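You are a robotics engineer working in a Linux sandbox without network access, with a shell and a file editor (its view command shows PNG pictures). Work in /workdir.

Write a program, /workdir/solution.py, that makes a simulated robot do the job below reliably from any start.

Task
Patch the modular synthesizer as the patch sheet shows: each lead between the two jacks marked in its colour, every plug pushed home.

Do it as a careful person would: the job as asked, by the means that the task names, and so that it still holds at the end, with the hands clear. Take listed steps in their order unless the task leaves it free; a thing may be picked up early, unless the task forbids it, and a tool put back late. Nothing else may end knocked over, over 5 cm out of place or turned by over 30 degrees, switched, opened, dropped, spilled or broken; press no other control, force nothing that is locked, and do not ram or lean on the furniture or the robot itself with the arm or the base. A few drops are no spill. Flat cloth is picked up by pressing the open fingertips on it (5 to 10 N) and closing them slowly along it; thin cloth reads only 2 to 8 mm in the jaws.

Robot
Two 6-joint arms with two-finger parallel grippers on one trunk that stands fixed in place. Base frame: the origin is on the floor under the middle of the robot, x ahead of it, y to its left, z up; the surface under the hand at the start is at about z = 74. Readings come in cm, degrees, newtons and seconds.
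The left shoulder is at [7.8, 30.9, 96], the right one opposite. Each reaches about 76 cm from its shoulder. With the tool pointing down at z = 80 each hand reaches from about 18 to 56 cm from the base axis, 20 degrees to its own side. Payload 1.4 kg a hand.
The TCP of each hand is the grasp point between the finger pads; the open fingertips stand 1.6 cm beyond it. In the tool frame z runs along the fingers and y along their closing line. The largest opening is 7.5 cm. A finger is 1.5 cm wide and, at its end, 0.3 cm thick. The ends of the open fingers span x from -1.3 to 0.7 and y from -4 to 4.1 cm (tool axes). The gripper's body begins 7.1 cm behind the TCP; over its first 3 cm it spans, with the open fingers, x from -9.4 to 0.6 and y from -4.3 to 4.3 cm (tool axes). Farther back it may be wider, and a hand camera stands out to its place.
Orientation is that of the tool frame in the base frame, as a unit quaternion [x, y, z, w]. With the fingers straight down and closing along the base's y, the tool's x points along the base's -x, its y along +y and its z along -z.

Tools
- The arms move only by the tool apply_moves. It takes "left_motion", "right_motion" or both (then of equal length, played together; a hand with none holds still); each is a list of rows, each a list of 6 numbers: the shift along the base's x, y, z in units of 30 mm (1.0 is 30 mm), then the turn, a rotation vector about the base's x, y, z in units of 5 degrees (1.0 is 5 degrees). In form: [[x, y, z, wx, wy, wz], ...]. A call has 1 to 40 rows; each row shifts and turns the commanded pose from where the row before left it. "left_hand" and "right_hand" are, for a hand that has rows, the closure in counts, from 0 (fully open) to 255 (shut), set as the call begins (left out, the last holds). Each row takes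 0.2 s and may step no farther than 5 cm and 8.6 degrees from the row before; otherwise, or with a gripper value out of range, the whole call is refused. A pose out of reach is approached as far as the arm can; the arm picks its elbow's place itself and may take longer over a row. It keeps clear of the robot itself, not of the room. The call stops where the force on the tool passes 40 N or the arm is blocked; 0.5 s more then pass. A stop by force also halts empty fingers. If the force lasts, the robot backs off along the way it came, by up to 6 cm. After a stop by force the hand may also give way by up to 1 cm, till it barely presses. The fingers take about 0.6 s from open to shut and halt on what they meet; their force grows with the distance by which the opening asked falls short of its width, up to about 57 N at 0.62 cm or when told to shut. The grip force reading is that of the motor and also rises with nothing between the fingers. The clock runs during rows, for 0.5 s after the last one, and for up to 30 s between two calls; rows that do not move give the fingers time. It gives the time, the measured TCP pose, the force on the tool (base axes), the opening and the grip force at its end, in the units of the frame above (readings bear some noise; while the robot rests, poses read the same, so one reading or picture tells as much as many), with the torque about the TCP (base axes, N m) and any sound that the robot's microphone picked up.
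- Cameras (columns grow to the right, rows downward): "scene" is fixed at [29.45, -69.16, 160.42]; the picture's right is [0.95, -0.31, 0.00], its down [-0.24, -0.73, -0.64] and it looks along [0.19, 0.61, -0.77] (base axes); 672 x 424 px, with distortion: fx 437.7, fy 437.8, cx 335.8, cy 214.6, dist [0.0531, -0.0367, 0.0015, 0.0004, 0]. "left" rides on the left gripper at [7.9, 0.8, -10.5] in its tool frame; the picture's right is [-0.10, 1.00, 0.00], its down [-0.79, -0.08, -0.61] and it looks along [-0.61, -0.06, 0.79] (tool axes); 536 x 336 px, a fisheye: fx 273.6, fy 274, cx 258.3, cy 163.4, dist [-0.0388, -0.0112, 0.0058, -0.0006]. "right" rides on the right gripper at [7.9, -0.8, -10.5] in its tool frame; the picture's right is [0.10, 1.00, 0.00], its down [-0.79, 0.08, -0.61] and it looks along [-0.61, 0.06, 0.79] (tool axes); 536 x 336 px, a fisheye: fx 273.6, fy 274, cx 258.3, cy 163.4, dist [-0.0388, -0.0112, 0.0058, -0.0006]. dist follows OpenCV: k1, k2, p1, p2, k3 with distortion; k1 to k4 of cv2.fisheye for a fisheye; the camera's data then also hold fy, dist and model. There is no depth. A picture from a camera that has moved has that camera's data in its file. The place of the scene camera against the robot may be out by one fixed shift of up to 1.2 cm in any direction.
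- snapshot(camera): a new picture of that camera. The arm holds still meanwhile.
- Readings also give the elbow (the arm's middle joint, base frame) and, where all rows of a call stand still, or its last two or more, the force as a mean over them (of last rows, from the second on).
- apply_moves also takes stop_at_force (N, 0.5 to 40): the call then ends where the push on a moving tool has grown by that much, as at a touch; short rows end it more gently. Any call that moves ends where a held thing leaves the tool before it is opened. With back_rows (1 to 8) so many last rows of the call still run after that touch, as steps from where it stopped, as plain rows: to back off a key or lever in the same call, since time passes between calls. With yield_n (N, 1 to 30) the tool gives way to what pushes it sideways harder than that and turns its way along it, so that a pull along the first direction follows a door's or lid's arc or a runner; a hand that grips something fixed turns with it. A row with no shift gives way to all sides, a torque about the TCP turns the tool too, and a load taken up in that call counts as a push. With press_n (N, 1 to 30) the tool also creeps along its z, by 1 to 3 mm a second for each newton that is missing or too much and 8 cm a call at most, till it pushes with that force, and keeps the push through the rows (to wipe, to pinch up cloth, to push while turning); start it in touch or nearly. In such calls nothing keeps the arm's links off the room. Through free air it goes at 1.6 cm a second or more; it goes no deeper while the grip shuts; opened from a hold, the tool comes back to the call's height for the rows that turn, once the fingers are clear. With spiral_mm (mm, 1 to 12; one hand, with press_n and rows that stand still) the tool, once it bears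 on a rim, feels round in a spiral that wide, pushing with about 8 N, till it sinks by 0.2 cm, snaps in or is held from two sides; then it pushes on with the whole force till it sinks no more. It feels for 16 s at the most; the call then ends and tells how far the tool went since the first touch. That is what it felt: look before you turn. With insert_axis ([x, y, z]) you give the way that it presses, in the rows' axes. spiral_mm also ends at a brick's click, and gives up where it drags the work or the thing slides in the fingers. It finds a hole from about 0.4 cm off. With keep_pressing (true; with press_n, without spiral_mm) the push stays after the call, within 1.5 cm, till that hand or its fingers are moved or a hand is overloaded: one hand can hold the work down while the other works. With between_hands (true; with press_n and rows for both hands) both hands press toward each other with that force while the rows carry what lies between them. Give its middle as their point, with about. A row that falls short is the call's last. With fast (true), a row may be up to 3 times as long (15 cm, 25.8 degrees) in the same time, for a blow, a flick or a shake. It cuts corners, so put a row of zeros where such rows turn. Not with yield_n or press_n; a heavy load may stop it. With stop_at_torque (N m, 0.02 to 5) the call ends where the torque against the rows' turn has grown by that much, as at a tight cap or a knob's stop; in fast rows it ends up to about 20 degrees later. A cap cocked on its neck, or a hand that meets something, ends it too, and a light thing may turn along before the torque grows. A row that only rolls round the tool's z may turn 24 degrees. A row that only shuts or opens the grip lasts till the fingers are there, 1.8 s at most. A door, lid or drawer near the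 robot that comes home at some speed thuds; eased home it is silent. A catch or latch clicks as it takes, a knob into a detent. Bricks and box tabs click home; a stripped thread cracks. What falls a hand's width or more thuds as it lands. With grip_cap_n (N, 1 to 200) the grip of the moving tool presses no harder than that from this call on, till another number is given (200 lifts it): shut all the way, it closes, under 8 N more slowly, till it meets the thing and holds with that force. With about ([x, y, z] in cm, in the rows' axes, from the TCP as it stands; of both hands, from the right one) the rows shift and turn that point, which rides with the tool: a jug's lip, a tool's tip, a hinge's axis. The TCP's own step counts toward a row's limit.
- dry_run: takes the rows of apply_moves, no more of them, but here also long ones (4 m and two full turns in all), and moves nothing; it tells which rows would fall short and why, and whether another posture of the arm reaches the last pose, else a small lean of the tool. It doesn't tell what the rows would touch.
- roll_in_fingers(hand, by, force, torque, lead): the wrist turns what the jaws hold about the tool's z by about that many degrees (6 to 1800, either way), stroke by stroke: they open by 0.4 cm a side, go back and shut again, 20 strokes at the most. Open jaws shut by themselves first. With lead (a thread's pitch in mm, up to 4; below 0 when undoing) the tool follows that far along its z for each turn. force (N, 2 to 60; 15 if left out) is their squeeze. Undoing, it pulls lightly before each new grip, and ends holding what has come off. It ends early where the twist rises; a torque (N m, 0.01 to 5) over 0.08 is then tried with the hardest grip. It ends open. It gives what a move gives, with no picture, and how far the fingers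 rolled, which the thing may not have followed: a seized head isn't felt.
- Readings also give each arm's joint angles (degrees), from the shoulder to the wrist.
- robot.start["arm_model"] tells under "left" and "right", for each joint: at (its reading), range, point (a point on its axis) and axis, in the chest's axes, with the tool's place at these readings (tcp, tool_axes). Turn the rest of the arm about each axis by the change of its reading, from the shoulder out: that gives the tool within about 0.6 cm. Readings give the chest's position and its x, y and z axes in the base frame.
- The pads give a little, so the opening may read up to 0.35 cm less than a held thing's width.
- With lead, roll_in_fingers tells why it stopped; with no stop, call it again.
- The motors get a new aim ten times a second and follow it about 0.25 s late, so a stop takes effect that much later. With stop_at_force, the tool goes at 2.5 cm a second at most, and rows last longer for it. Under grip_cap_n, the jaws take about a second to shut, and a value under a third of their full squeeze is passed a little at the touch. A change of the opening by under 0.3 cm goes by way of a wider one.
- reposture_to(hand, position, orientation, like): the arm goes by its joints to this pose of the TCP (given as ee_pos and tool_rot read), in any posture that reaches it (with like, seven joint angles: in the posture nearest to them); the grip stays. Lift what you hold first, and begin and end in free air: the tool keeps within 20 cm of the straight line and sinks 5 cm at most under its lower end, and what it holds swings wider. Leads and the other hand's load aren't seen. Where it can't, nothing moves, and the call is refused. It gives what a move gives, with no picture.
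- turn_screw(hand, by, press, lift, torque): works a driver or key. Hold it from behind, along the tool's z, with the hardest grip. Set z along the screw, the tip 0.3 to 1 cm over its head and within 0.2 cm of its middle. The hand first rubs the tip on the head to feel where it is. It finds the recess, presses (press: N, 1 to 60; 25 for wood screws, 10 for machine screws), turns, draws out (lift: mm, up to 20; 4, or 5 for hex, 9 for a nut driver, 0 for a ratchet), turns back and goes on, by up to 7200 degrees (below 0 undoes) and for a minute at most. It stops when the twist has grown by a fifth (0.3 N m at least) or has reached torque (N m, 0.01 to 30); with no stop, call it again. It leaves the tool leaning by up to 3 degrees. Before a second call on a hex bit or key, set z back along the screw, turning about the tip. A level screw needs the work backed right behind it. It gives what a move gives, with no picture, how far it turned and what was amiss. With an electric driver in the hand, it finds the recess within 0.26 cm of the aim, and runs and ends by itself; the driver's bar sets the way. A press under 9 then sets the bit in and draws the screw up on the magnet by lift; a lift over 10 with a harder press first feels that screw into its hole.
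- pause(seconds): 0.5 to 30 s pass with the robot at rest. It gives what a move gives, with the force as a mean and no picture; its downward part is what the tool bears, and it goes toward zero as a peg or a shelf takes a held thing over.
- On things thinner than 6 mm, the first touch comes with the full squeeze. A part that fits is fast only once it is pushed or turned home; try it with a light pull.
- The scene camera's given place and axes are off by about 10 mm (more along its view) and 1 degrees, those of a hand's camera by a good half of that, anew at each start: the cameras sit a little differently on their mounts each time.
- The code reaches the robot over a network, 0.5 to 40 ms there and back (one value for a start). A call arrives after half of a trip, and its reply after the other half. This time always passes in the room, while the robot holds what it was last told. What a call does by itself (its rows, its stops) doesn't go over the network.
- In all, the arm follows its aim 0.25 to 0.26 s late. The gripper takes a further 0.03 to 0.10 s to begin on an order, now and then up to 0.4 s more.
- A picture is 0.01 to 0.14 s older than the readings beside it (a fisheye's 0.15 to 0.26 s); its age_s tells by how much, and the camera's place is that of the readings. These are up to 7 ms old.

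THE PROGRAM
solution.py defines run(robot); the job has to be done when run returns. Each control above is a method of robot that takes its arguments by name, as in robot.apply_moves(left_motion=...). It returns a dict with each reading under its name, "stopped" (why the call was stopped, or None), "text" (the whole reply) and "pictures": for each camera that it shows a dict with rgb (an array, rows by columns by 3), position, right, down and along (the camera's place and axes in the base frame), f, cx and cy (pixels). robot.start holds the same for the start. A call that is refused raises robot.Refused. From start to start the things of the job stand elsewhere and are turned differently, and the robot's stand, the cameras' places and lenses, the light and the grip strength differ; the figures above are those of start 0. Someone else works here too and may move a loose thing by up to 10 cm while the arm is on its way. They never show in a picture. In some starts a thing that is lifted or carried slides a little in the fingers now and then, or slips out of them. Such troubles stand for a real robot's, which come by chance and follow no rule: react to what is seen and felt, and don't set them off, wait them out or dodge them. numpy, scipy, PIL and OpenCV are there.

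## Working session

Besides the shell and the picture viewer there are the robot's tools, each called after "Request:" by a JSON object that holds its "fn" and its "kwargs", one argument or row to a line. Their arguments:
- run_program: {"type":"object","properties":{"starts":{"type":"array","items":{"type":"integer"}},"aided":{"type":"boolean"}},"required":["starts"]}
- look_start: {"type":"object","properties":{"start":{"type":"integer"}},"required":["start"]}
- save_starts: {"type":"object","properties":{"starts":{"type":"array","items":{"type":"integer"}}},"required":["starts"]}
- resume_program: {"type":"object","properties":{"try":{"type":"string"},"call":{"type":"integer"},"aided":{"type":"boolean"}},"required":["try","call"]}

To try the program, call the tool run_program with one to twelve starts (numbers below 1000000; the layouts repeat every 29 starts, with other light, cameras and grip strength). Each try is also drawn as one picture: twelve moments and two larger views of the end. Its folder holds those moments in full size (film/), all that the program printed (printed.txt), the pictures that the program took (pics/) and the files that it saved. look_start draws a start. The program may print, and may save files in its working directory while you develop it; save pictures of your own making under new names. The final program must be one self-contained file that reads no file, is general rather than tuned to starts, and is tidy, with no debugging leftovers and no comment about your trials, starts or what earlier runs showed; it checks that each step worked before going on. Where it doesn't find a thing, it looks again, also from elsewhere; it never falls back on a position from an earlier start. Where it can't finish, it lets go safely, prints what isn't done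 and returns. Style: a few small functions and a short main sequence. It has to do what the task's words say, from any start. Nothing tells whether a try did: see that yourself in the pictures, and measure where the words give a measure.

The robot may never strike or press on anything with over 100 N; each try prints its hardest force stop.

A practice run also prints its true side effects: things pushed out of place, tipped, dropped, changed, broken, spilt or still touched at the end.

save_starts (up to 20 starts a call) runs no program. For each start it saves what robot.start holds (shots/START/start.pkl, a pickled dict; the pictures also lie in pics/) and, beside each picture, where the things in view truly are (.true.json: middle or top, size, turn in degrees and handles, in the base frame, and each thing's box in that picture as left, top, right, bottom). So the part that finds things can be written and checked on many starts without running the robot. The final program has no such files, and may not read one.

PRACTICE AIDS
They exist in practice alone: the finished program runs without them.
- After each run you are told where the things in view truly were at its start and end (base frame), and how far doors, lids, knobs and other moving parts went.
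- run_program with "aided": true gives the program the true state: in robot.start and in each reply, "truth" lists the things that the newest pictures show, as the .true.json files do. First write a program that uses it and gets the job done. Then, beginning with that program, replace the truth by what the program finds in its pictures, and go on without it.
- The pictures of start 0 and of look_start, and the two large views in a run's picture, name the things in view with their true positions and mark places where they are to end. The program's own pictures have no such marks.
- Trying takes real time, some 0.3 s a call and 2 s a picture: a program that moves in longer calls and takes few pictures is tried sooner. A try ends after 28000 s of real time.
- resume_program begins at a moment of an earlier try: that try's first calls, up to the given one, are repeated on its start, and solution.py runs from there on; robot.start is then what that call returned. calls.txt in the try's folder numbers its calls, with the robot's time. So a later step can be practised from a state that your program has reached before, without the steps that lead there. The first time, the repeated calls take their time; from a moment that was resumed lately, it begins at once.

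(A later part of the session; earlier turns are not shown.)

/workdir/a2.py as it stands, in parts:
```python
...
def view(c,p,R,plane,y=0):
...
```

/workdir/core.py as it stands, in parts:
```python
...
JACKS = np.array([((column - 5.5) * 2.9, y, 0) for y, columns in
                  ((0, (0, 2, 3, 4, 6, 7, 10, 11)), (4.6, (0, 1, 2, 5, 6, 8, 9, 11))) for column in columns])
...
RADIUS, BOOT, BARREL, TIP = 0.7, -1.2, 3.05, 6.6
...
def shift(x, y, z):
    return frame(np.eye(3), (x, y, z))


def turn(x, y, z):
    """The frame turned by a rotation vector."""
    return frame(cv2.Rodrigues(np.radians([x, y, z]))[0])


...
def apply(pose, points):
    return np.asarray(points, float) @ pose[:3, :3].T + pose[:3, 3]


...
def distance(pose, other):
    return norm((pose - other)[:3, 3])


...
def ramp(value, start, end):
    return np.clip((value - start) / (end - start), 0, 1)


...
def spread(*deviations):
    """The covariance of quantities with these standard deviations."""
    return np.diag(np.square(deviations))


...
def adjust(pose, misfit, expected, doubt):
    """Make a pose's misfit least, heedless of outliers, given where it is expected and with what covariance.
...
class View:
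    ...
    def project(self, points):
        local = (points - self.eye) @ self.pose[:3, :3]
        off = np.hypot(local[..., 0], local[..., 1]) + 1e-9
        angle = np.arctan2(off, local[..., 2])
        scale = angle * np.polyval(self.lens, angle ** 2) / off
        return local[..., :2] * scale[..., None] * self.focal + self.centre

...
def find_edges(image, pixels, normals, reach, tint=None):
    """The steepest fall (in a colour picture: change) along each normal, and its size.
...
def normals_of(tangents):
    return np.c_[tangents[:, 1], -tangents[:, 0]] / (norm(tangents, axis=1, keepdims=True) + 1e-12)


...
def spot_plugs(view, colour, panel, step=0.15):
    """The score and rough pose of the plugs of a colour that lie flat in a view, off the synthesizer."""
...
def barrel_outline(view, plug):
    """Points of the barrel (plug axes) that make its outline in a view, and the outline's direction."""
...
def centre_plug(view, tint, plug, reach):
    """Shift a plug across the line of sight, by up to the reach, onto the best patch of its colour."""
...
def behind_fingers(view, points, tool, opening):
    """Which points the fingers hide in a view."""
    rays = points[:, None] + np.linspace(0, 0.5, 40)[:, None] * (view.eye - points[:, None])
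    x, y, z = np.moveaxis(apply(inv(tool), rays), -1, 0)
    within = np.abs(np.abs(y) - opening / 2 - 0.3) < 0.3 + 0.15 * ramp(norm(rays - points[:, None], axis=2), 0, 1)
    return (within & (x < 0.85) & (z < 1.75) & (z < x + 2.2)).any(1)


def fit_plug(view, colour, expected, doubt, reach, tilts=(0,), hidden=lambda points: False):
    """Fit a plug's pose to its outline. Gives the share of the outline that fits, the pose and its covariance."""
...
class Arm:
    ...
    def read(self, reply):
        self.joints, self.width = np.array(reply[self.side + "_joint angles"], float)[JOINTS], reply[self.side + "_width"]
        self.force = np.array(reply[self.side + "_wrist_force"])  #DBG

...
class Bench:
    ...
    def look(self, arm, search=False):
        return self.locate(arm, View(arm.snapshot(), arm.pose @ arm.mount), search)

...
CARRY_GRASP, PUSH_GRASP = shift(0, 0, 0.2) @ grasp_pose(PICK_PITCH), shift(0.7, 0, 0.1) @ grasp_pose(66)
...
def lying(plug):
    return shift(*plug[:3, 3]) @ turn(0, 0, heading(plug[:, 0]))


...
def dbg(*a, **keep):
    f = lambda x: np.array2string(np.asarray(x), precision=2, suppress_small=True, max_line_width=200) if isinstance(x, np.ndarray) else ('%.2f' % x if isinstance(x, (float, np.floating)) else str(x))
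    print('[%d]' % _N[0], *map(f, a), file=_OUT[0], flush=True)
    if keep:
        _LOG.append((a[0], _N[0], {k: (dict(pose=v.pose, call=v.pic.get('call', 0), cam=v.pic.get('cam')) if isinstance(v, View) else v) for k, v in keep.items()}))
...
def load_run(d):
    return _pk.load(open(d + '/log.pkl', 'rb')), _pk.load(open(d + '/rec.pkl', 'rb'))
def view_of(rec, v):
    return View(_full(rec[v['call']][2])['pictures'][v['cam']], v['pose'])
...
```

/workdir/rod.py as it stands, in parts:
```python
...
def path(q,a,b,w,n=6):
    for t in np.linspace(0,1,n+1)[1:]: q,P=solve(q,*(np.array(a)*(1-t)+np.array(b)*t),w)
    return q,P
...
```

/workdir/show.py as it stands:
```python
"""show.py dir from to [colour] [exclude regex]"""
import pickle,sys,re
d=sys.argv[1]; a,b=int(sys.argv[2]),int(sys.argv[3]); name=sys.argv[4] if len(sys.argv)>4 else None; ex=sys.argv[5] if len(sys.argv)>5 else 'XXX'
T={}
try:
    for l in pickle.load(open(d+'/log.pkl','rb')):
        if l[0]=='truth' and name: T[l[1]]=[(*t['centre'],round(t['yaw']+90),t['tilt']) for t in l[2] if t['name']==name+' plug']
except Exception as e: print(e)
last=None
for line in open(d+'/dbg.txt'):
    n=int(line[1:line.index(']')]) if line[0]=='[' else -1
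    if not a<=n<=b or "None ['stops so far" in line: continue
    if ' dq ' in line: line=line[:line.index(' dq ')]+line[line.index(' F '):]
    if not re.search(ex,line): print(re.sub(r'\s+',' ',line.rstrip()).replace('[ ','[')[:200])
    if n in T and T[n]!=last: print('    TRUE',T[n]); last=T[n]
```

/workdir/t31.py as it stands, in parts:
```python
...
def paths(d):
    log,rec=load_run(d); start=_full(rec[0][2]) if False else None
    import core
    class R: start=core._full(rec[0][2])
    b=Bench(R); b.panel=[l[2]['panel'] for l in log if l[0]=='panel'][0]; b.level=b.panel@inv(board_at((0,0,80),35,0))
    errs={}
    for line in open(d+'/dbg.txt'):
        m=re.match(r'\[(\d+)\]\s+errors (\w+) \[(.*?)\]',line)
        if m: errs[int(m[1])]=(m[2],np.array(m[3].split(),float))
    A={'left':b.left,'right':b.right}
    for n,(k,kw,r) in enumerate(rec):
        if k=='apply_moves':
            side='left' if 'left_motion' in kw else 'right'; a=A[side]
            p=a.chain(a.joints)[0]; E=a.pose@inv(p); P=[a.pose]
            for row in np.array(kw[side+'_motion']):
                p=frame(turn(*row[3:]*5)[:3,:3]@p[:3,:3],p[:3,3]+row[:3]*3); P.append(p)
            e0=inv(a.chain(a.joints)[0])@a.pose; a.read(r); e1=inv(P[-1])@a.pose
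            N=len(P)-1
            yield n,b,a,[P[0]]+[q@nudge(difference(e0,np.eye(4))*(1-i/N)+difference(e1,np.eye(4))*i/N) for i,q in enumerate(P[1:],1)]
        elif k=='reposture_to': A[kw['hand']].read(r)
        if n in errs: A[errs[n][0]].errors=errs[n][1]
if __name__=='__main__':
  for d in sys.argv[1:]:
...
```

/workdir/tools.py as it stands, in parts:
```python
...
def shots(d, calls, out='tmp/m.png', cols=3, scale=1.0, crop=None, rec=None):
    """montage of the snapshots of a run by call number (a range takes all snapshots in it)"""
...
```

View /workdir/tmp/m.png

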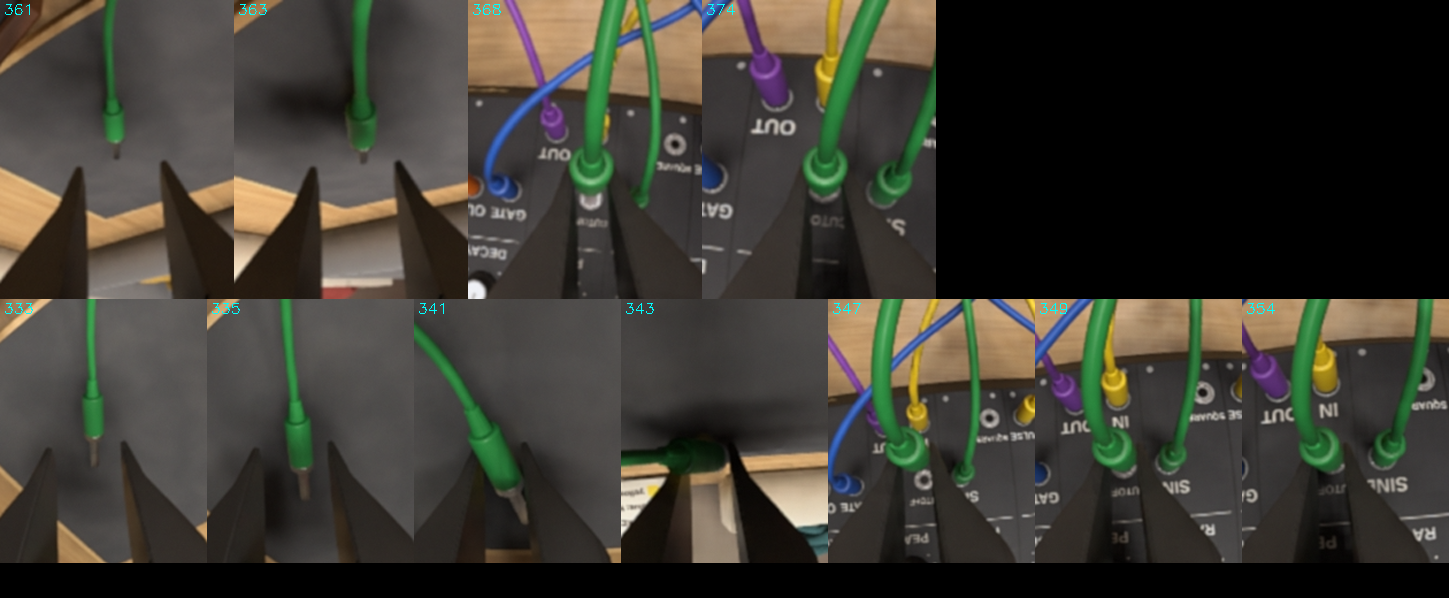

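```bash
cd /workdir && cat > ev.py <<'E'
"""collect picks and held views with their truth -> tmp/ev_<run>.pkl"""
from t31 import *
import pickle,os
def collect(d):
    log,rec=load_run(d); poses={}
    for n,b,a,P in paths(d): poses[n]=P[-1]
    truth={l[1]:l[2] for l in log if l[0]=='truth'}
    def plugs(n,c): return [np.array(t['centre']) for t in truth.get(n,[]) if t['name']==c+' plug']
    lines=open(d+'/dbg.txt').read().split('\n')
    homes=[(int(l[1:l.index(']')]),l.split()[2],int(l.split()[3])) for l in lines if '] HOME' in l]
    # true panel from the seated plugs
    A,B=[],[]
    for n,c,j in homes:
        want=apply(b.panel,JACKS[j]+(0,0,.9)); P=[p for m in range(n-3,n+1) for p in plugs(m,c) if norm(p-want)<2.2]
        if P: A.append(want); B.append(P[-1])
    A,B=np.array(A),np.array(B); a0,b0=A.mean(0),B.mean(0); u,v=(A-a0)[:,:2],(B-b0)[:,:2]
    th=np.degrees(np.arctan2((u[:,0]*v[:,1]-u[:,1]*v[:,0]).sum(),(u*v).sum())); T=shift(*a0)@turn(0,0,-th)@shift(*-b0)   # true -> believed
    out=[]; cur=None; look=None
    for l in log:
        if l[0]=='lookout': look=l
        if l[0]=='plug':
            if cur is None or cur['held'] or len(cur['views'])==2:
                cur=dict(run=d,n=l[1],colour=l[2]['colour'],look=view_of(rec,look[2]['v']),views=[],held=[],panel=b.panel,T=T,est=[]); out.append(cur)
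            cur['views'].append(view_of(rec,l[2]['v'])); cur['est'].append(l[2]['plug'])
            if len(cur['views'])==2:
                cur['grip']=poses.get(l[1]+3); P=[apply(T,p) for p in plugs(l[1],cur['colour']) if p[2]<78]
                cur['true']=min(P,key=lambda p:norm(p-apply(l[2]['plug'],(2.7,0,0)))) if P else None
                cur['direct']=any(m[0]=='held' and m[1]==l[1]+5 for m in log)
        if l[0]=='held':
            k=l[2]; P=[apply(T,p) for p in plugs(l[1],k['colour'])]; P=[p for p in P if norm(p-apply(k['plug'],(2.7,0,0)))<2.8]
            cur['held'].append(dict(n=l[1],view=view_of(rec,k['v']),tool=k['tool'],plug=k['plug'],width=k['width'],true=min(P,key=lambda p:norm(p-apply(k['plug'],(2.7,0,0)))) if P else None))
    for c in out:
        for v in [c['look']]+c['views']+[h['view'] for h in c['held']]: v.rgb=v.rgb.astype(np.uint8); v.pic=None
    return out
def load(pattern):
    import glob
    for d in sorted(glob.glob(pattern)):
        f='tmp/ev_%s.pkl'%os.path.basename(d)
        if not os.path.exists(f): pickle.dump(collect(d),open(f,'wb'))
        for c in pickle.load(open(f,'rb')):
            for v in [c['look']]+c['views']+[h['view'] for h in c['held']]: v.rgb=v.rgb.astype(np.float32)
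            yield c
if __name__=='__main__':
    for c in load(sys.argv[1]):
        if not c['held'] or not c['direct']: continue
        h=c['held'][0]; e=lambda p,t: apply(inv(p),t)-(2.7,0,0) if t is not None else np.full(3,np.nan)
        errs=[e(h['plug'],h['true'])[0] for h in c['held']]
        along=(inv(h['plug'])@h['tool'])[0,3]-errs[0]
        g=(inv(c['est'][1])@c['grip'])[0,3]
        print(c['run'][-2:],c['n'],c['colour'][:3],'true-est',e(lying(c['est'][1]),c['true']).round(1),'z %.2f'%c['est'][1][2,3],'gripz %.2f'%c['grip'][2,3],'land %.1f'%g,'true along %.1f'%along,'inhand err',np.round(errs,1))
E
python3 ev.py 'runs/021_start*'
```

```text
29 17 yel true-est [-0.1  0.1 -0.1] z 75.65 gripz 76.79 land 0.2 true along 0.5 inhand err [0.1 0.1 0. ]
29 92 pur true-est [-0.3 -0.1  0.1] z 75.46 gripz 76.58 land 0.5 true along 1.0 inhand err [ 0.1 -0.  -0.1]
29 122 pur true-est [-0.6  0.2 -0.1] z 75.72 gripz 76.95 land -0.1 true along -0.7 inhand err [ 0.1 -0.1  0. ]
29 149 blu true-est [-0.3  0.1  0.1] z 75.45 gripz 76.62 land 0.6 true along 1.0 inhand err [0.1 0.  0.  0.1]
29 198 blu true-est [-0.5  0.3  0.2] z 75.43 gripz 76.84 land 0.3 true along 1.2 inhand err [-0.1 -0.1 -0. ]
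29 229 red true-est [ 0.   0.1 -0.1] z 75.69 gripz 76.65 land 0.2 true along 0.4 inhand err [0.1 0.1 0.1 0.1]
29 264 red true-est [-0.  -0.3 -0.3] z 75.87 gripz 76.78 land 0.3 true along 0.5 inhand err [ 0.1  0.  -0. ]
29 292 ora true-est [nan nan nan] z 75.35 gripz 76.58 land 0.4 true along nan inhand err [nan nan nan]
29 322 ora true-est [nan nan nan] z 75.56 gripz 76.67 land 0.4 true along nan inhand err [nan nan nan]
29 354 gre true-est [ 0.1  0.2 -0.1] z 75.71 gripz 76.62 land 0.1 true along 0.4 inhand err [0. 0. 0.]
29 382 gre true-est [-0.5 -0.4  0.1] z 75.50 gripz 76.57 land 0.1 true along 0.9 inhand err [ 0.1 -0.  -0. ]
30 17 yel true-est [ 0.1  0.1 -0.3] z 75.94 gripz 76.89 land 0.1 true along 0.0 inhand err [0.4 0.3 0.2]
30 45 yel true-est [ 0.3 -0.3 -0.3] z 75.93 gripz 76.68 land 0.1 true along -0.0 inhand err [0.4 0.3 0.1]
30 77 pur true-est [-0.2  0.4  0.2] z 75.43 gripz 76.45 land 0.4 true along 0.8 inhand err [0.1 0.  0.  0. ]
30 119 pur true-est [-1.3 -0.2 -0.4] z 76.09 gripz 77.28 land 0.1 true along 0.7 inhand err [0.  0.2 0. ]
30 152 blu true-est [-0.8 -0.1  0.3] z 75.26 gripz 76.70 land 0.3 true along 1.4 inhand err [ 0.1 -0.6  0.2]
30 211 red true-est [ 0.1  0.2 -0.2] z 75.80 gripz 76.70 land 0.1 true along 0.2 inhand err [0.3 0.1 0.1]
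30 240 red true-est [-0.1 -0.2 -0.1] z 75.73 gripz 76.78 land 0.4 true along 1.0 inhand err [-0.2  0.3  0.2]
30 266 ora true-est [nan nan nan] z 75.38 gripz 76.53 land 0.3 true along nan inhand err [nan nan nan]
30 295 ora true-est [nan nan nan] z 76.17 gripz 77.38 land 0.2 true along nan inhand err [nan nan nan nan]
30 334 gre true-est [-0.3 -0.  -0. ] z 75.64 gripz 76.73 land 0.1 true along 0.6 inhand err [0.2 0.1 0. ]
30 361 gre true-est [-1.5 -0.5  0.3] z 75.27 gripz 76.74 land 0.5 true along 2.2 inhand err [-1.9 -1.4 -1.6 -1.9]
32 17 yel true-est [ 0.1 -0.  -0.3] z 75.84 gripz 76.76 land 0.1 true along 0.1 inhand err [0.3 0.3 0.2]
32 43 yel true-est [ 0.  -0.  -0.3] z 75.87 gripz 76.77 land 0.2 true along 0.2 inhand err [0.3 0.2 0.2]
32 73 pur true-est [-0.2  0.1  0. ] z 75.54 gripz 76.60 land 0.5 true along 0.9 inhand err [0.2 0.1 0. ]
32 99 pur true-est [-0.8 -0.  -0.4] z 76.06 gripz 77.10 land 0.1 true along 0.7 inhand err [ 0.1  0.  -0.   0. ]
32 132 blu true-est [-0.6 -0.   0.2] z 75.37 gripz 76.60 land 0.3 true along 1.0 inhand err [0.1 0.1 0. ]
32 161 blu true-est [-0.8 -0.  -0. ] z 75.60 gripz 76.90 land 0.4 true along 1.2 inhand err [0.1 0.2 0.1]
32 192 red true-est [ 0.1  0.1 -0.3] z 75.93 gripz 76.70 land -0.1 true along 0.1 inhand err [0.3 0.3 0.2]
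32 219 red true-est [-0.  -0.  -0.5] z 76.08 gripz 76.83 land -0.1 true along 0.0 inhand err [0.2 0.3 0.2]
32 249 ora true-est [nan nan nan] z 75.37 gripz 76.62 land 0.2 true along nan inhand err [nan nan nan]
32 278 ora true-est [nan nan nan] z 75.76 gripz 76.85 land 0.3 true along nan inhand err [nan nan nan]
32 307 gre true-est [-0.2 -0.1 -0.4] z 75.94 gripz 76.79 land 0.1 true along 0.5 inhand err [0.2 0.2 0. ]
33 17 yel true-est [ 0.   0.1 -0.2] z 75.81 gripz 76.80 land 0.0 true along 0.1 inhand err [0.4 0.2 0.1]
33 46 yel true-est [ 0.  -0.1 -0.2] z 75.82 gripz 76.79 land 0.1 true along 0.4 inhand err [0.2 0.1 0.  0.2]
33 84 pur true-est [-0.5  0.1  0.1] z 75.51 gripz 76.63 land 0.5 true along 0.9 inhand err [0.2 0.1 0.1]
33 115 pur true-est [-0.7  0.2  0.1] z 75.47 gripz 76.93 land -0.0 true along 0.1 inhand err [0.3 0.1 0.2]
33 144 blu true-est [-0.8  0.4  0.4] z 75.24 gripz 76.54 land 0.3 true along 1.4 inhand err [-0.8 -0.9 -0.3 -0.4]
33 229 blu true-est [-0.6  0.   0.2] z 75.37 gripz 76.87 land 0.1 true along 0.8 inhand err [0.1 0.1 0. ]
33 258 red true-est [ 0.1 -0.  -0.2] z 75.76 gripz 76.69 land 0.0 true along 0.2 inhand err [-0.   0.1 -0.1]
33 287 red true-est [-0.  -0.5 -0.3] z 75.94 gripz 76.79 land -0.1 true along -0.2 inhand err [ 0.1  0.  -0. ]
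33 314 ora true-est [nan nan nan] z 75.42 gripz 76.74 land 0.5 true along nan inhand err [nan nan nan nan]
33 358 ora true-est [nan nan nan] z 75.62 gripz 76.84 land 0.1 true along nan inhand err [nan nan nan]
33 385 gre true-est [-0.2 -0.1 -0. ] z 75.64 gripz 76.74 land 0.1 true along 0.6 inhand err [ 0.1 -0.   0. ]
33 411 gre true-est [-1.1 -0.4  0.1] z 75.59 gripz 76.68 land -0.1 true along 1.1 inhand err [-0.8 -0.7  0.   0.1]
```

```bash
cd /workdir && cat > t33.py <<'E'
from ev import *
import core
core.dbg=lambda *a,**k:None
def fit2(view, colour, expected, doubt, reach, size=1.):
    image, tint = view.rgb - 0.7 * view.rgb.mean(2, keepdims=True), view.tint(colour, slack=4)
    plug, score = centre_plug(view, tint, expected, reach)
    for reach in (4, 3, 2, 1.5):
        points, along = barrel_outline(view, plug)
        pixels = view.project(apply(plug, points))
        normals = normals_of(view.project(apply(plug, points + 0.01 * along)) - pixels)
        normals *= np.sign(((pixels - pixels.mean(0)) * normals).sum())
        edges, contrast = find_edges(image, pixels, normals, reach, tint)
        boot = view.project(apply(plug, np.linspace((-0.3, 0, 0), (BOOT - 0.5, 0, 0), 12)))
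        sz = view.focal[0] / norm(plug[:3, 3] - view.eye)
        free = (points[:, 0] > 0) | (norm(pixels[:, None] - boot, axis=2).min(1) > 0.45 * sz)
        length = ramp(norm(view.project(apply(plug, points + along)) - pixels, axis=1), 0, 2) * free
        weight = ramp(contrast, 2, 8) * np.sqrt(length) * 4 / reach
        def gaps(pose):
            g=view.gaps(apply(pose, points), edges, normals); return g-(1-size)*np.average(g,weights=weight**2+1e-6)
        plug, covariance = adjust(plug, lambda pose: weight * gaps(pose), expected, doubt)
    good = (contrast > 5) & (np.abs(gaps(plug)) < 1.2)
    return length[good].sum() / (length.sum() + 1) * (score > 0.2), plug, covariance
C=[c for c in load(sys.argv[1]) if c['held'] and c['direct']]
for c in C:
    h=c['held'][0]; c['along']=(inv(h['plug'])@h['tool'])[0,3]-((apply(inv(h['plug']),h['true'])[0]-2.7) if h['true'] is not None else .1)
    sp=[p for s,p in spot_plugs(c['look'],c['colour'],c['panel'])]
    p=min(sp,key=lambda p:distance(p,c['est'][0])); s,f,_=fit_plug(c['look'],c['colour'],p,spread(.7,.7,.05,.5,.5,8),.5); c['p0']=lying(f) if s>.6 else p
C=[c for c in C if distance(c['p0'],c['est'][0])<3 and c['along']>-.6]
def score(name,f):
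    R=[f(c) for c in C]; E=np.array([(inv(lying(p))@c['grip'])[0,3]-c['along'] for c,(p,s) in zip(C,R)]); Z=np.array([c['grip'][2,3]-p[2,3] for c,(p,s) in zip(C,R)])
    print(name,'along err mean %.2f sd %.2f min %.1f max %.1f'%(E.mean(),E.std(),E.min(),E.max()),'| z %.2f sd %.2f'%(Z.mean(),Z.std()),'minshare %.2f'%min(s for p,s in R),flush=True)
score('look',lambda c:(c['p0'],1))
def run(c,size,d0,pn):
    p,d=c['p0'],spread(*d0,.5,3,8); S=[]
    for v,reach in zip(c['views'],(2,1)): s,p,d=fit2(v,c['colour'],p,d+spread(pn,pn,pn,.3,.5,.5),reach,size); S.append(s)
    return p,min(S)
for size,d0,pn in ((1,(1.5,1.5,.6),.15),(.3,(1.5,1.5,.6),.15),(.1,(1.5,1.5,.3),.1),(.2,(.5,1,.3),.1),(.1,(.5,1,.3),.1),(.1,(.3,1,.4),.1),(0,(.4,1,.4),.1),(0,(.4,1,.4),.05),(0.2,(.4,1,.4),.05)):
    score((size,d0,pn),lambda c:run(c,size,d0,pn))
E
python3 t33.py 'runs/021_start*'
```

```text
look along err mean -0.09 sd 0.27 min -0.6 max 0.8 | z 1.17 sd 0.18 minshare 1.00
(1, (1.5, 1.5, 0.6), 0.15) along err mean -0.46 sd 0.40 min -1.7 max 0.1 | z 1.10 sd 0.19 minshare 0.60
(0.3, (1.5, 1.5, 0.6), 0.15) along err mean -0.42 sd 0.29 min -1.1 max 0.2 | z 1.09 sd 0.16 minshare 0.68
(0.1, (1.5, 1.5, 0.3), 0.1) along err mean -0.39 sd 0.31 min -1.2 max 0.5 | z 1.07 sd 0.17 minshare 0.50
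(0.2, (0.5, 1, 0.3), 0.1) along err mean -0.33 sd 0.25 min -1.0 max 0.4 | z 1.04 sd 0.13 minshare 0.68
(0.1, (0.5, 1, 0.3), 0.1) along err mean -0.31 sd 0.25 min -1.0 max 0.5 | z 1.03 sd 0.13 minshare 0.60
(0.1, (0.3, 1, 0.4), 0.1) along err mean -0.20 sd 0.22 min -0.6 max 0.6 | z 0.96 sd 0.11 minshare 0.63
(0, (0.4, 1, 0.4), 0.1) along err mean -0.23 sd 0.23 min -0.6 max 0.6 | z 0.98 sd 0.12 minshare 0.66
(0, (0.4, 1, 0.4), 0.05) along err mean -0.25 sd 0.28 min -0.7 max 0.6 | z 0.99 sd 0.17 minshare 0.03
(0.2, (0.4, 1, 0.4), 0.05) along err mean -0.28 sd 0.26 min -0.7 max 0.5 | z 1.01 sd 0.15 minshare 0.03
```

```bash
cd /workdir && cat > t34.py <<'E'
from ev import *
import core
core.dbg=lambda *a,**k:None
def fit3(view, colour, expected, doubt, reach, guesses, hidden):
    image, tint = view.rgb - 0.7 * view.rgb.mean(2, keepdims=True), view.tint(colour, slack=4)
    G = [centre_plug(view, tint, expected @ g, reach) for g,_ in guesses]
    plug, score = G[np.argmax([score - c for (_, score), (_,c) in zip(G, guesses)])]
    for reach in (4, 3, 2, 1.5):
        points, along = barrel_outline(view, plug)
        pixels = view.project(apply(plug, points))
        normals = normals_of(view.project(apply(plug, points + 0.01 * along)) - pixels)
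        normals *= np.sign(((pixels - pixels.mean(0)) * normals).sum())
        edges, contrast = find_edges(image, pixels, normals, reach, tint)
        boot = view.project(apply(plug, np.linspace((-0.3, 0, 0), (BOOT - 0.5, 0, 0), 12)))
        size = view.focal[0] / norm(plug[:3, 3] - view.eye)
        free = (points[:, 0] > 0) | (norm(pixels[:, None] - boot, axis=2).min(1) > 0.45 * size)
        length = ramp(norm(view.project(apply(plug, points + along)) - pixels, axis=1), 0, 2) * free * (1 - hidden(apply(plug, points)))
        weight = ramp(contrast, 2, 8) * np.sqrt(length) * 4 / reach
        plug, covariance = adjust(plug, lambda pose: weight * view.gaps(apply(pose, points), edges, normals), expected, doubt)
    good = (contrast > 5) & (np.abs(view.gaps(apply(plug, points), edges, normals)) < 1.2)
    view.fit = (view.project(apply(plug, points)), edges, weight, view.gaps(apply(plug, points), edges, normals), score)
    return length[good].sum() / (length.sum() + 1) * (score > 0.2), plug, covariance, score
H=[(c,h) for c in load(sys.argv[1]) for h in c['held'] if h['true'] is not None]
def test(name,f):
    R=[f(c,h) for c,h in H]; E=np.array([apply(inv(r[1]),h['true'])-(2.7,0,0) for (c,h),r in zip(H,R)]); S=np.array([r[0] for r in R]); ok=S>.6
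    print(name,len(H),'ok',ok.sum(),'along med %.2f sd %.2f'%(np.median(E[ok,0]),E[ok,0].std()),'lat sd',E[ok,1:].std(0).round(2),'bad:',[(c['run'][-2:],h['n'],round(e[0],1),round(s,2)) for (c,h),e,s in zip(H,E.tolist(),S.tolist()) if abs(e[0]-.1)>.45 or s<=.6],flush=True)
hid=lambda h:(lambda p: behind_fingers(h['view'],p,h['tool'],h['width']))
G0=shift(.4,0,0)@CARRY_GRASP
T=[(turn(0,t,0),.005*abs(t)) for t in range(-16,17,4)]
if __name__=='__main__':
  test('now',lambda c,h:fit3(h['view'],c['colour'],h['tool']@inv(CARRY_GRASP),spread(.5,.05,.3,.5,8,.7),.6,T,hid(h)))
  test('wide',lambda c,h:fit3(h['view'],c['colour'],h['tool']@inv(G0),spread(1,.08,.3,.5,8,1),.6,T,hid(h)))
  test('multi',lambda c,h:fit3(h['view'],c['colour'],h['tool']@inv(G0),spread(1,.08,.3,.5,8,1),.6,[(shift(-a,0,0)@turn(0,t,0),.005*abs(t)) for t in range(-16,17,4) for a in(-.7,0,.7,1.4,2.1)],hid(h)))
  test('best of',lambda c,h:max((fit3(h['view'],c['colour'],h['tool']@inv(shift(a,0,0)@G0),spread(.7,.08,.3,.5,8,1),.6,T,hid(h)) for a in (0,.9,1.8)),key=lambda r:r[0]))
E
time python3 t34.py 'runs/021_start*'
```

```text
now 133 ok 128 along med 0.08 sd 0.55 lat sd [0.06 0.09] bad: [('29', 135, 0.0, 0.51), ('30', 161, -0.6, 0.82), ('30', 368, -1.9, 0.79), ('30', 370, -1.4, 0.65), ('30', 374, -1.6, 0.67), ('30', 376, -1.9, 0.83), ('32', 347, -1.9, 0.68), ('32', 349, -2.3, 0.57), ('32', 354, -2.0, 0.77), ('32', 356, -2.1, 0.82), ('32', 358, -1.9, 0.72), ('32', 360, -2.1, 0.64), ('32', 364, -2.0, 0.85), ('32', 366, -2.0, 0.48), ('33', 151, -0.8, 0.76), ('33', 153, -0.9, 0.68), ('33', 163, -0.4, 0.82), ('33', 418, -0.8, 0.6), ('33', 420, -0.7, 0.58)]
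wide 133 ok 131 along med 0.12 sd 0.49 lat sd [0.07 0.09] bad: [('29', 131, -0.1, 0.53), ('30', 218, 0.3, 0.52), ('32', 347, -1.4, 0.8), ('32', 349, -1.8, 0.68), ('32', 354, -1.9, 0.77), ('32', 356, -2.0, 0.86), ('32', 358, -1.9, 0.71), ('32', 360, -2.0, 0.73), ('32', 364, -2.0, 0.85), ('32', 366, -1.9, 0.77)]
multi 133 ok 130 along med 0.12 sd 0.10 lat sd [0.06 0.05] bad: [('29', 131, -0.2, 0.51), ('29', 135, 0.1, 0.58), ('30', 218, 0.3, 0.52)]
best of 133 ok 131 along med 0.13 sd 0.22 lat sd [0.06 0.06] bad: [('29', 131, -0.0, 0.53), ('29', 135, 2.2, 0.49), ('32', 366, -1.9, 0.82)]
real	0m26.931s
user	0m26.824s
sys	0m0.524s
```

```bash
cd /workdir && python3 show.py runs/021_start33 184 232 blue "errors|marks|trim|move|spot|lookout| plug " | cut -c1-150 | awk '!/TRUE/ || NR%1==0' | sed 's/, (44.[0-9], 3.4, 83.4, -[0-9]*, 3[0-9])//; s/(44.[0-9], 3.[0-9], 83.4, -[0-9]*, 3[0-9]), //' | uniq; python3 -c "
from tools import *
shots('runs/021_start33',[185,198,211,226,229,231],cols=3,scale=.85)"
```

```text
    TRUE [(46.7, -13.2, 75.6, -30, 90)]
[185] plan [3.06 -22.84 75.58] -28.48 []
[185] plan [2.75 -23.69 75.6 ] 0.79 [(303, 'left', 9, 0, 0), (359, 'right', 9, 60, 0)]
[185] relay right 0 [44.45 -14.28 75.6 ] 0.79 grasp [0. 0. 0.]
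    TRUE [(46.9, -13.1, 75.6, -1, 91)]
    TRUE [(44.6, -13.4, 75.6, -42, 90)]
[198] plan [1.37 -22.45 75.59] -40.40 []
[198] plan [2.75 -23.69 75.6 ] 0.79 [(303, 'left', 9, 0, 0), (359, 'right', 9, 60, 0)]
[198] relay right 0 [44.45 -14.28 75.6 ] 0.79 grasp [0. 0. 0.]
    TRUE [(44.6, -13.4, 75.6, -40, 90)]
    TRUE [(47.1, -13.3, 75.6, 0, 91)]
    TRUE [(46.9, -13.6, 75.6, -34, 90)]
[211] plan [3.46 -22.87 75.58] -32.09 []
[211] plan [2.75 -23.69 75.6 ] 0.79 [(303, 'left', 9, 0, 0), (359, 'right', 9, 60, 0)]
[211] relay right 0 [44.45 -14.28 75.6 ] 0.79 grasp [0. 0. 0.]
    TRUE [(46.9, -13.6, 75.6, -33, 90)]
    TRUE [(47.1, -13.3, 75.6, -1, 90)]
    TRUE [(44.5, -14.4, 75.6, -31, 90)]
[226] plan [0.74 -23.61 75.58] -28.33 [(334, 'left', 9, 0, 15), (390, 'right', 9, 60, 15)]
    TRUE [(44.5, -14.3, 75.6, -33, 90)]
```

View /workdir/tmp/m.png

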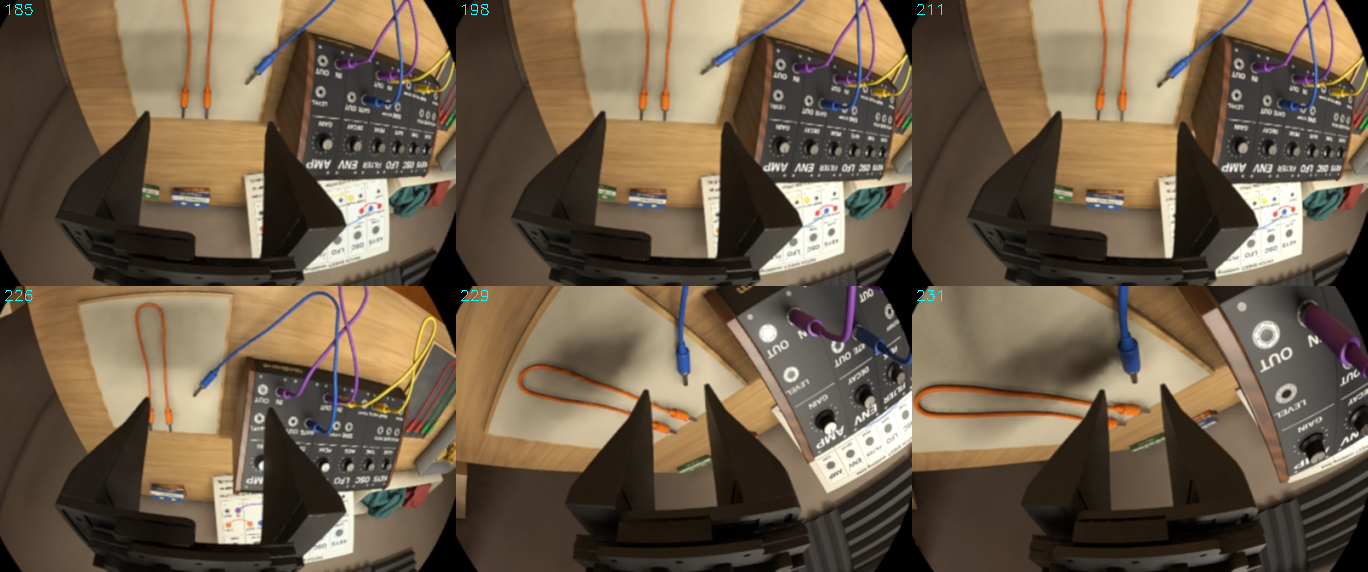

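```bash
cd /workdir && for a in "30 98 108 purple" "33 335 346 orange" "29 71 81 yellow" "33 433 444 green"; do set -- $a; python3 show.py runs/021_start$1 $2 $3 $4 "errors|marks|trim|move|spot|lookout| plug " | cut -c1-120 | grep -v TRUE; done; python3 t31.py runs/021_start{29,30,33}
```

```text
[98] regrip [0.56 -0.28 -0.27 -0.04 0.73 -0.43] variant 0
[100] push 12 False [1.3 -0.4 -0.09 0.11 0.32 -0.59] [-12.6 -6.2 7.7] 1.30
[101] push 16 False [1.77 -0.45 -0.01 0.38 0.15 -0.74] [-13.1 -3.7 11.9] 1.30
[102] push 20 False [2.09 -0.49 -0.04 0.59 0.62 -0.92] [-15.9 -4.4 15.8] 1.30
[103] push 24 False [2.23 -0.52 0.08 0.85 1.36 -1.21] [-16.3 -2.8 20.2] 1.30
[104] push 28 False [2.6 -0.57 0.13 1.15 1.82 -1.45] [-18.2 -2.9 22.3] 1.30
[108] regrip [0.23 -0.53 -0.36 -0.14 0.54 -0.84] variant 0
[335] regrip [0.11 -0.2 -0.18 -0.16 0.75 -0.53] variant 0
[337] push 12 False [0.6 -0.2 -0.1 0. 0.91 -1.09] [-11.2 -3.1 9.2] 1.31
[338] push 16 False [0.84 -0.28 -0.06 -0.01 1.35 -1.55] [-14.8 -4. 13.4] 1.29
[339] push 20 False [1.05 -0.26 0.08 0.06 1.7 -1.82] [-16.9 -2.8 16.7] 1.29
[340] push 24 False [1.39 -0.22 0.17 0.2 1.9 -1.98] [-16.5 -2.4 18.7] 1.29
[341] push 28 False [1.62 -0.3 0.29 0.4 2.58 -2.22] [-17. -2.4 23.2] 1.29
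[345] regrip [0.16 -0.11 -0.03 0.17 0.15 -0.25] variant 0
[71] regrip [0.17 0.12 -0.15 -0.11 0.34 0.31] variant 1
[73] push 12 False [0.52 0.25 -0.08 -0.33 0.26 0.55] [-13.2 6.1 8.9] 1.28
[74] push 16 False [0.74 0.21 0.02 -0.18 0.41 0.8 ] [-10.8 4.4 13.9] 1.28
[75] push 20 False [0.93 0.32 -0.03 -0.11 0.41 0.94] [-11.3 1.5 19. ] 1.28
[76] push 24 False [1.21 0.32 0.01 -0.37 0.32 0.88] [-13.6 1.4 21.6] 1.28
[77] push 28 False [1.49 0.41 0.08 -0.16 0.4 1.05] [-16.5 3.7 22.5] 1.28
[81] regrip [0.2 0.02 -0.13 -0.04 0.54 0.13] variant 1
[433] regrip [0.13 0.25 -0.03 -0.1 0.43 0.5 ] variant 1
[435] push 12 False [0.7 0.39 -0.16 -0.1 0.61 0.67] [-12.2 4.4 8.3] 1.33
[436] push 16 False [0.93 0.41 -0.13 0.26 0.87 0.68] [-16.3 3.5 12.7] 1.33
[437] push 20 False [1.22 0.45 -0.07 0.04 0.7 0.72] [-13.1 0.9 16.8] 1.33
[438] push 24 False [1.45 0.42 -0.07 0.08 0.65 0.8 ] [-13.5 2.5 19.9] 1.30
[439] push 28 False [1.69 0.5 0.01 -0.05 0.6 0.99] [-17.8 1.6 23.2] 1.30
[443] regrip [0.11 0.1 -0.06 0.07 0.24 0.31] variant 1
runs/021_start29
40 left 5 knob 0.7 #2 at row 2 all 0.1 at 2
153 right 6 knob 3.7 #5 at row 4 all 0.1 at 1
154 right 5 knob 3.7 #5 at row 0 all 0.3 at 0
213 right 8 knob 0.6 #2 at row 5 all 0.6 at 5
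220 right 9 knob 1.0 #2 at row 6 all -0.0 at 6
221 right 6 knob 0.4 #2 at row 3 all -0.5 at 3
222 right 6 knob 0.9 #2 at row 0 all 0.1 at 0
346 right 5 knob 0.8 #4 at row 2 all -0.1 at 2
385 left 11 knob 6.9 #0 at row 1 all 0.2 at 10
386 left 6 knob 7.5 #0 at row 1 all 0.1 at 2
387 left 5 knob 7.6 #0 at row 1 all 0.1 at 0
388 left 35 knob 5.9 #0 at row 4 all -0.6 at 1
392 left 8 knob 0.6 #2 at row 5 all 0.4 at 5
401 left 5 knob 0.9 #3 at row 2 all -0.1 at 2
runs/021_start30
29 left 8 knob 0.5 #2 at row 5 all 0.5 at 5
49 left 5 knob 5.8 #0 at row 1 all 0.2 at 1
60 left 8 knob 0.5 #2 at row 5 all 0.5 at 5
110 right 7 knob 1.0 #5 at row 4 all 0.2 at 4
250 left 8 knob 0.6 #0 at row 5 all 0.4 at 5
287 right 5 knob 1.1 #5 at row 2 all 0.1 at 2
327 left 5 knob 1.1 #3 at row 2 all 0.2 at 2
364 left 11 knob 7.0 #0 at row 1 all -0.4 at 10
365 left 7 knob 6.9 #0 at row 2 all -0.6 at 1
366 left 5 knob 7.2 #0 at row 4 all -0.2 at 0
367 left 37 knob 6.3 #0 at row 3 all -1.2 at 1
373 left 9 knob 0.3 #2 at row 7 all 0.3 at 8
375 left 4 knob 0.1 #2 at row 3 all -0.2 at 3
377 left 4 knob 0.1 #2 at row 0 all -0.2 at 0
378 left 5 knob 0.1 #2 at row 0 all -0.2 at 0
379 left 13 knob 0.1 #2 at row 0 all -0.2 at 0
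382 left 6 knob 1.0 #3 at row 3 all 0.3 at 3
384 left 4 knob 1.0 #3 at row 1 all 0.2 at 1
385 left 5 knob 0.5 #3 at row 2 all -0.4 at 2
386 left 6 knob 0.9 #3 at row 0 all 0.2 at 0
runs/021_start33
30 left 8 knob 0.5 #1 at row 5 all 0.4 at 5
76 left 5 knob 0.9 #3 at row 2 all 0.3 at 2
108 right 5 knob 0.8 #4 at row 2 all 0.2 at 2
129 right 9 knob 0.5 #3 at row 6 all 0.5 at 6
137 right 5 knob 0.6 #3 at row 2 all 0.0 at 2
147 right 11 knob 4.4 #5 at row 8 all 0.3 at 1
150 right 34 knob 3.3 #5 at row 7 all 0.0 at 2
160 right 11 knob 0.6 #5 at row 6 all 0.4 at 6
161 right 11 knob 0.3 #5 at row 6 all 0.1 at 6
162 right 11 knob -0.0 #5 at row 6 all -0.3 at 6
190 right 11 knob 3.8 #5 at row 0 all 0.1 at 10
191 right 6 knob 3.6 #5 at row 1 all -0.1 at 1
192 right 5 knob 3.9 #5 at row 4 all 0.1 at 4
193 right 21 knob 3.8 #5 at row 15 all 0.1 at 1
195 right 15 knob 3.7 #5 at row 6 all 0.3 at 6
204 right 6 knob 4.2 #5 at row 1 all 0.1 at 1
205 right 5 knob 4.5 #5 at row 4 all 0.3 at 4
206 right 25 knob 4.0 #5 at row 19 all 0.3 at 1
208 right 15 knob 3.8 #5 at row 6 all 0.2 at 6
216 right 11 knob 3.4 #5 at row 1 all 0.0 at 2
219 right 22 knob 3.9 #5 at row 14 all 0.2 at 14
330 right 5 knob 0.6 #5 at row 2 all 0.2 at 2
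378 left 5 knob 0.9 #4 at row 2 all 0.0 at 2
```

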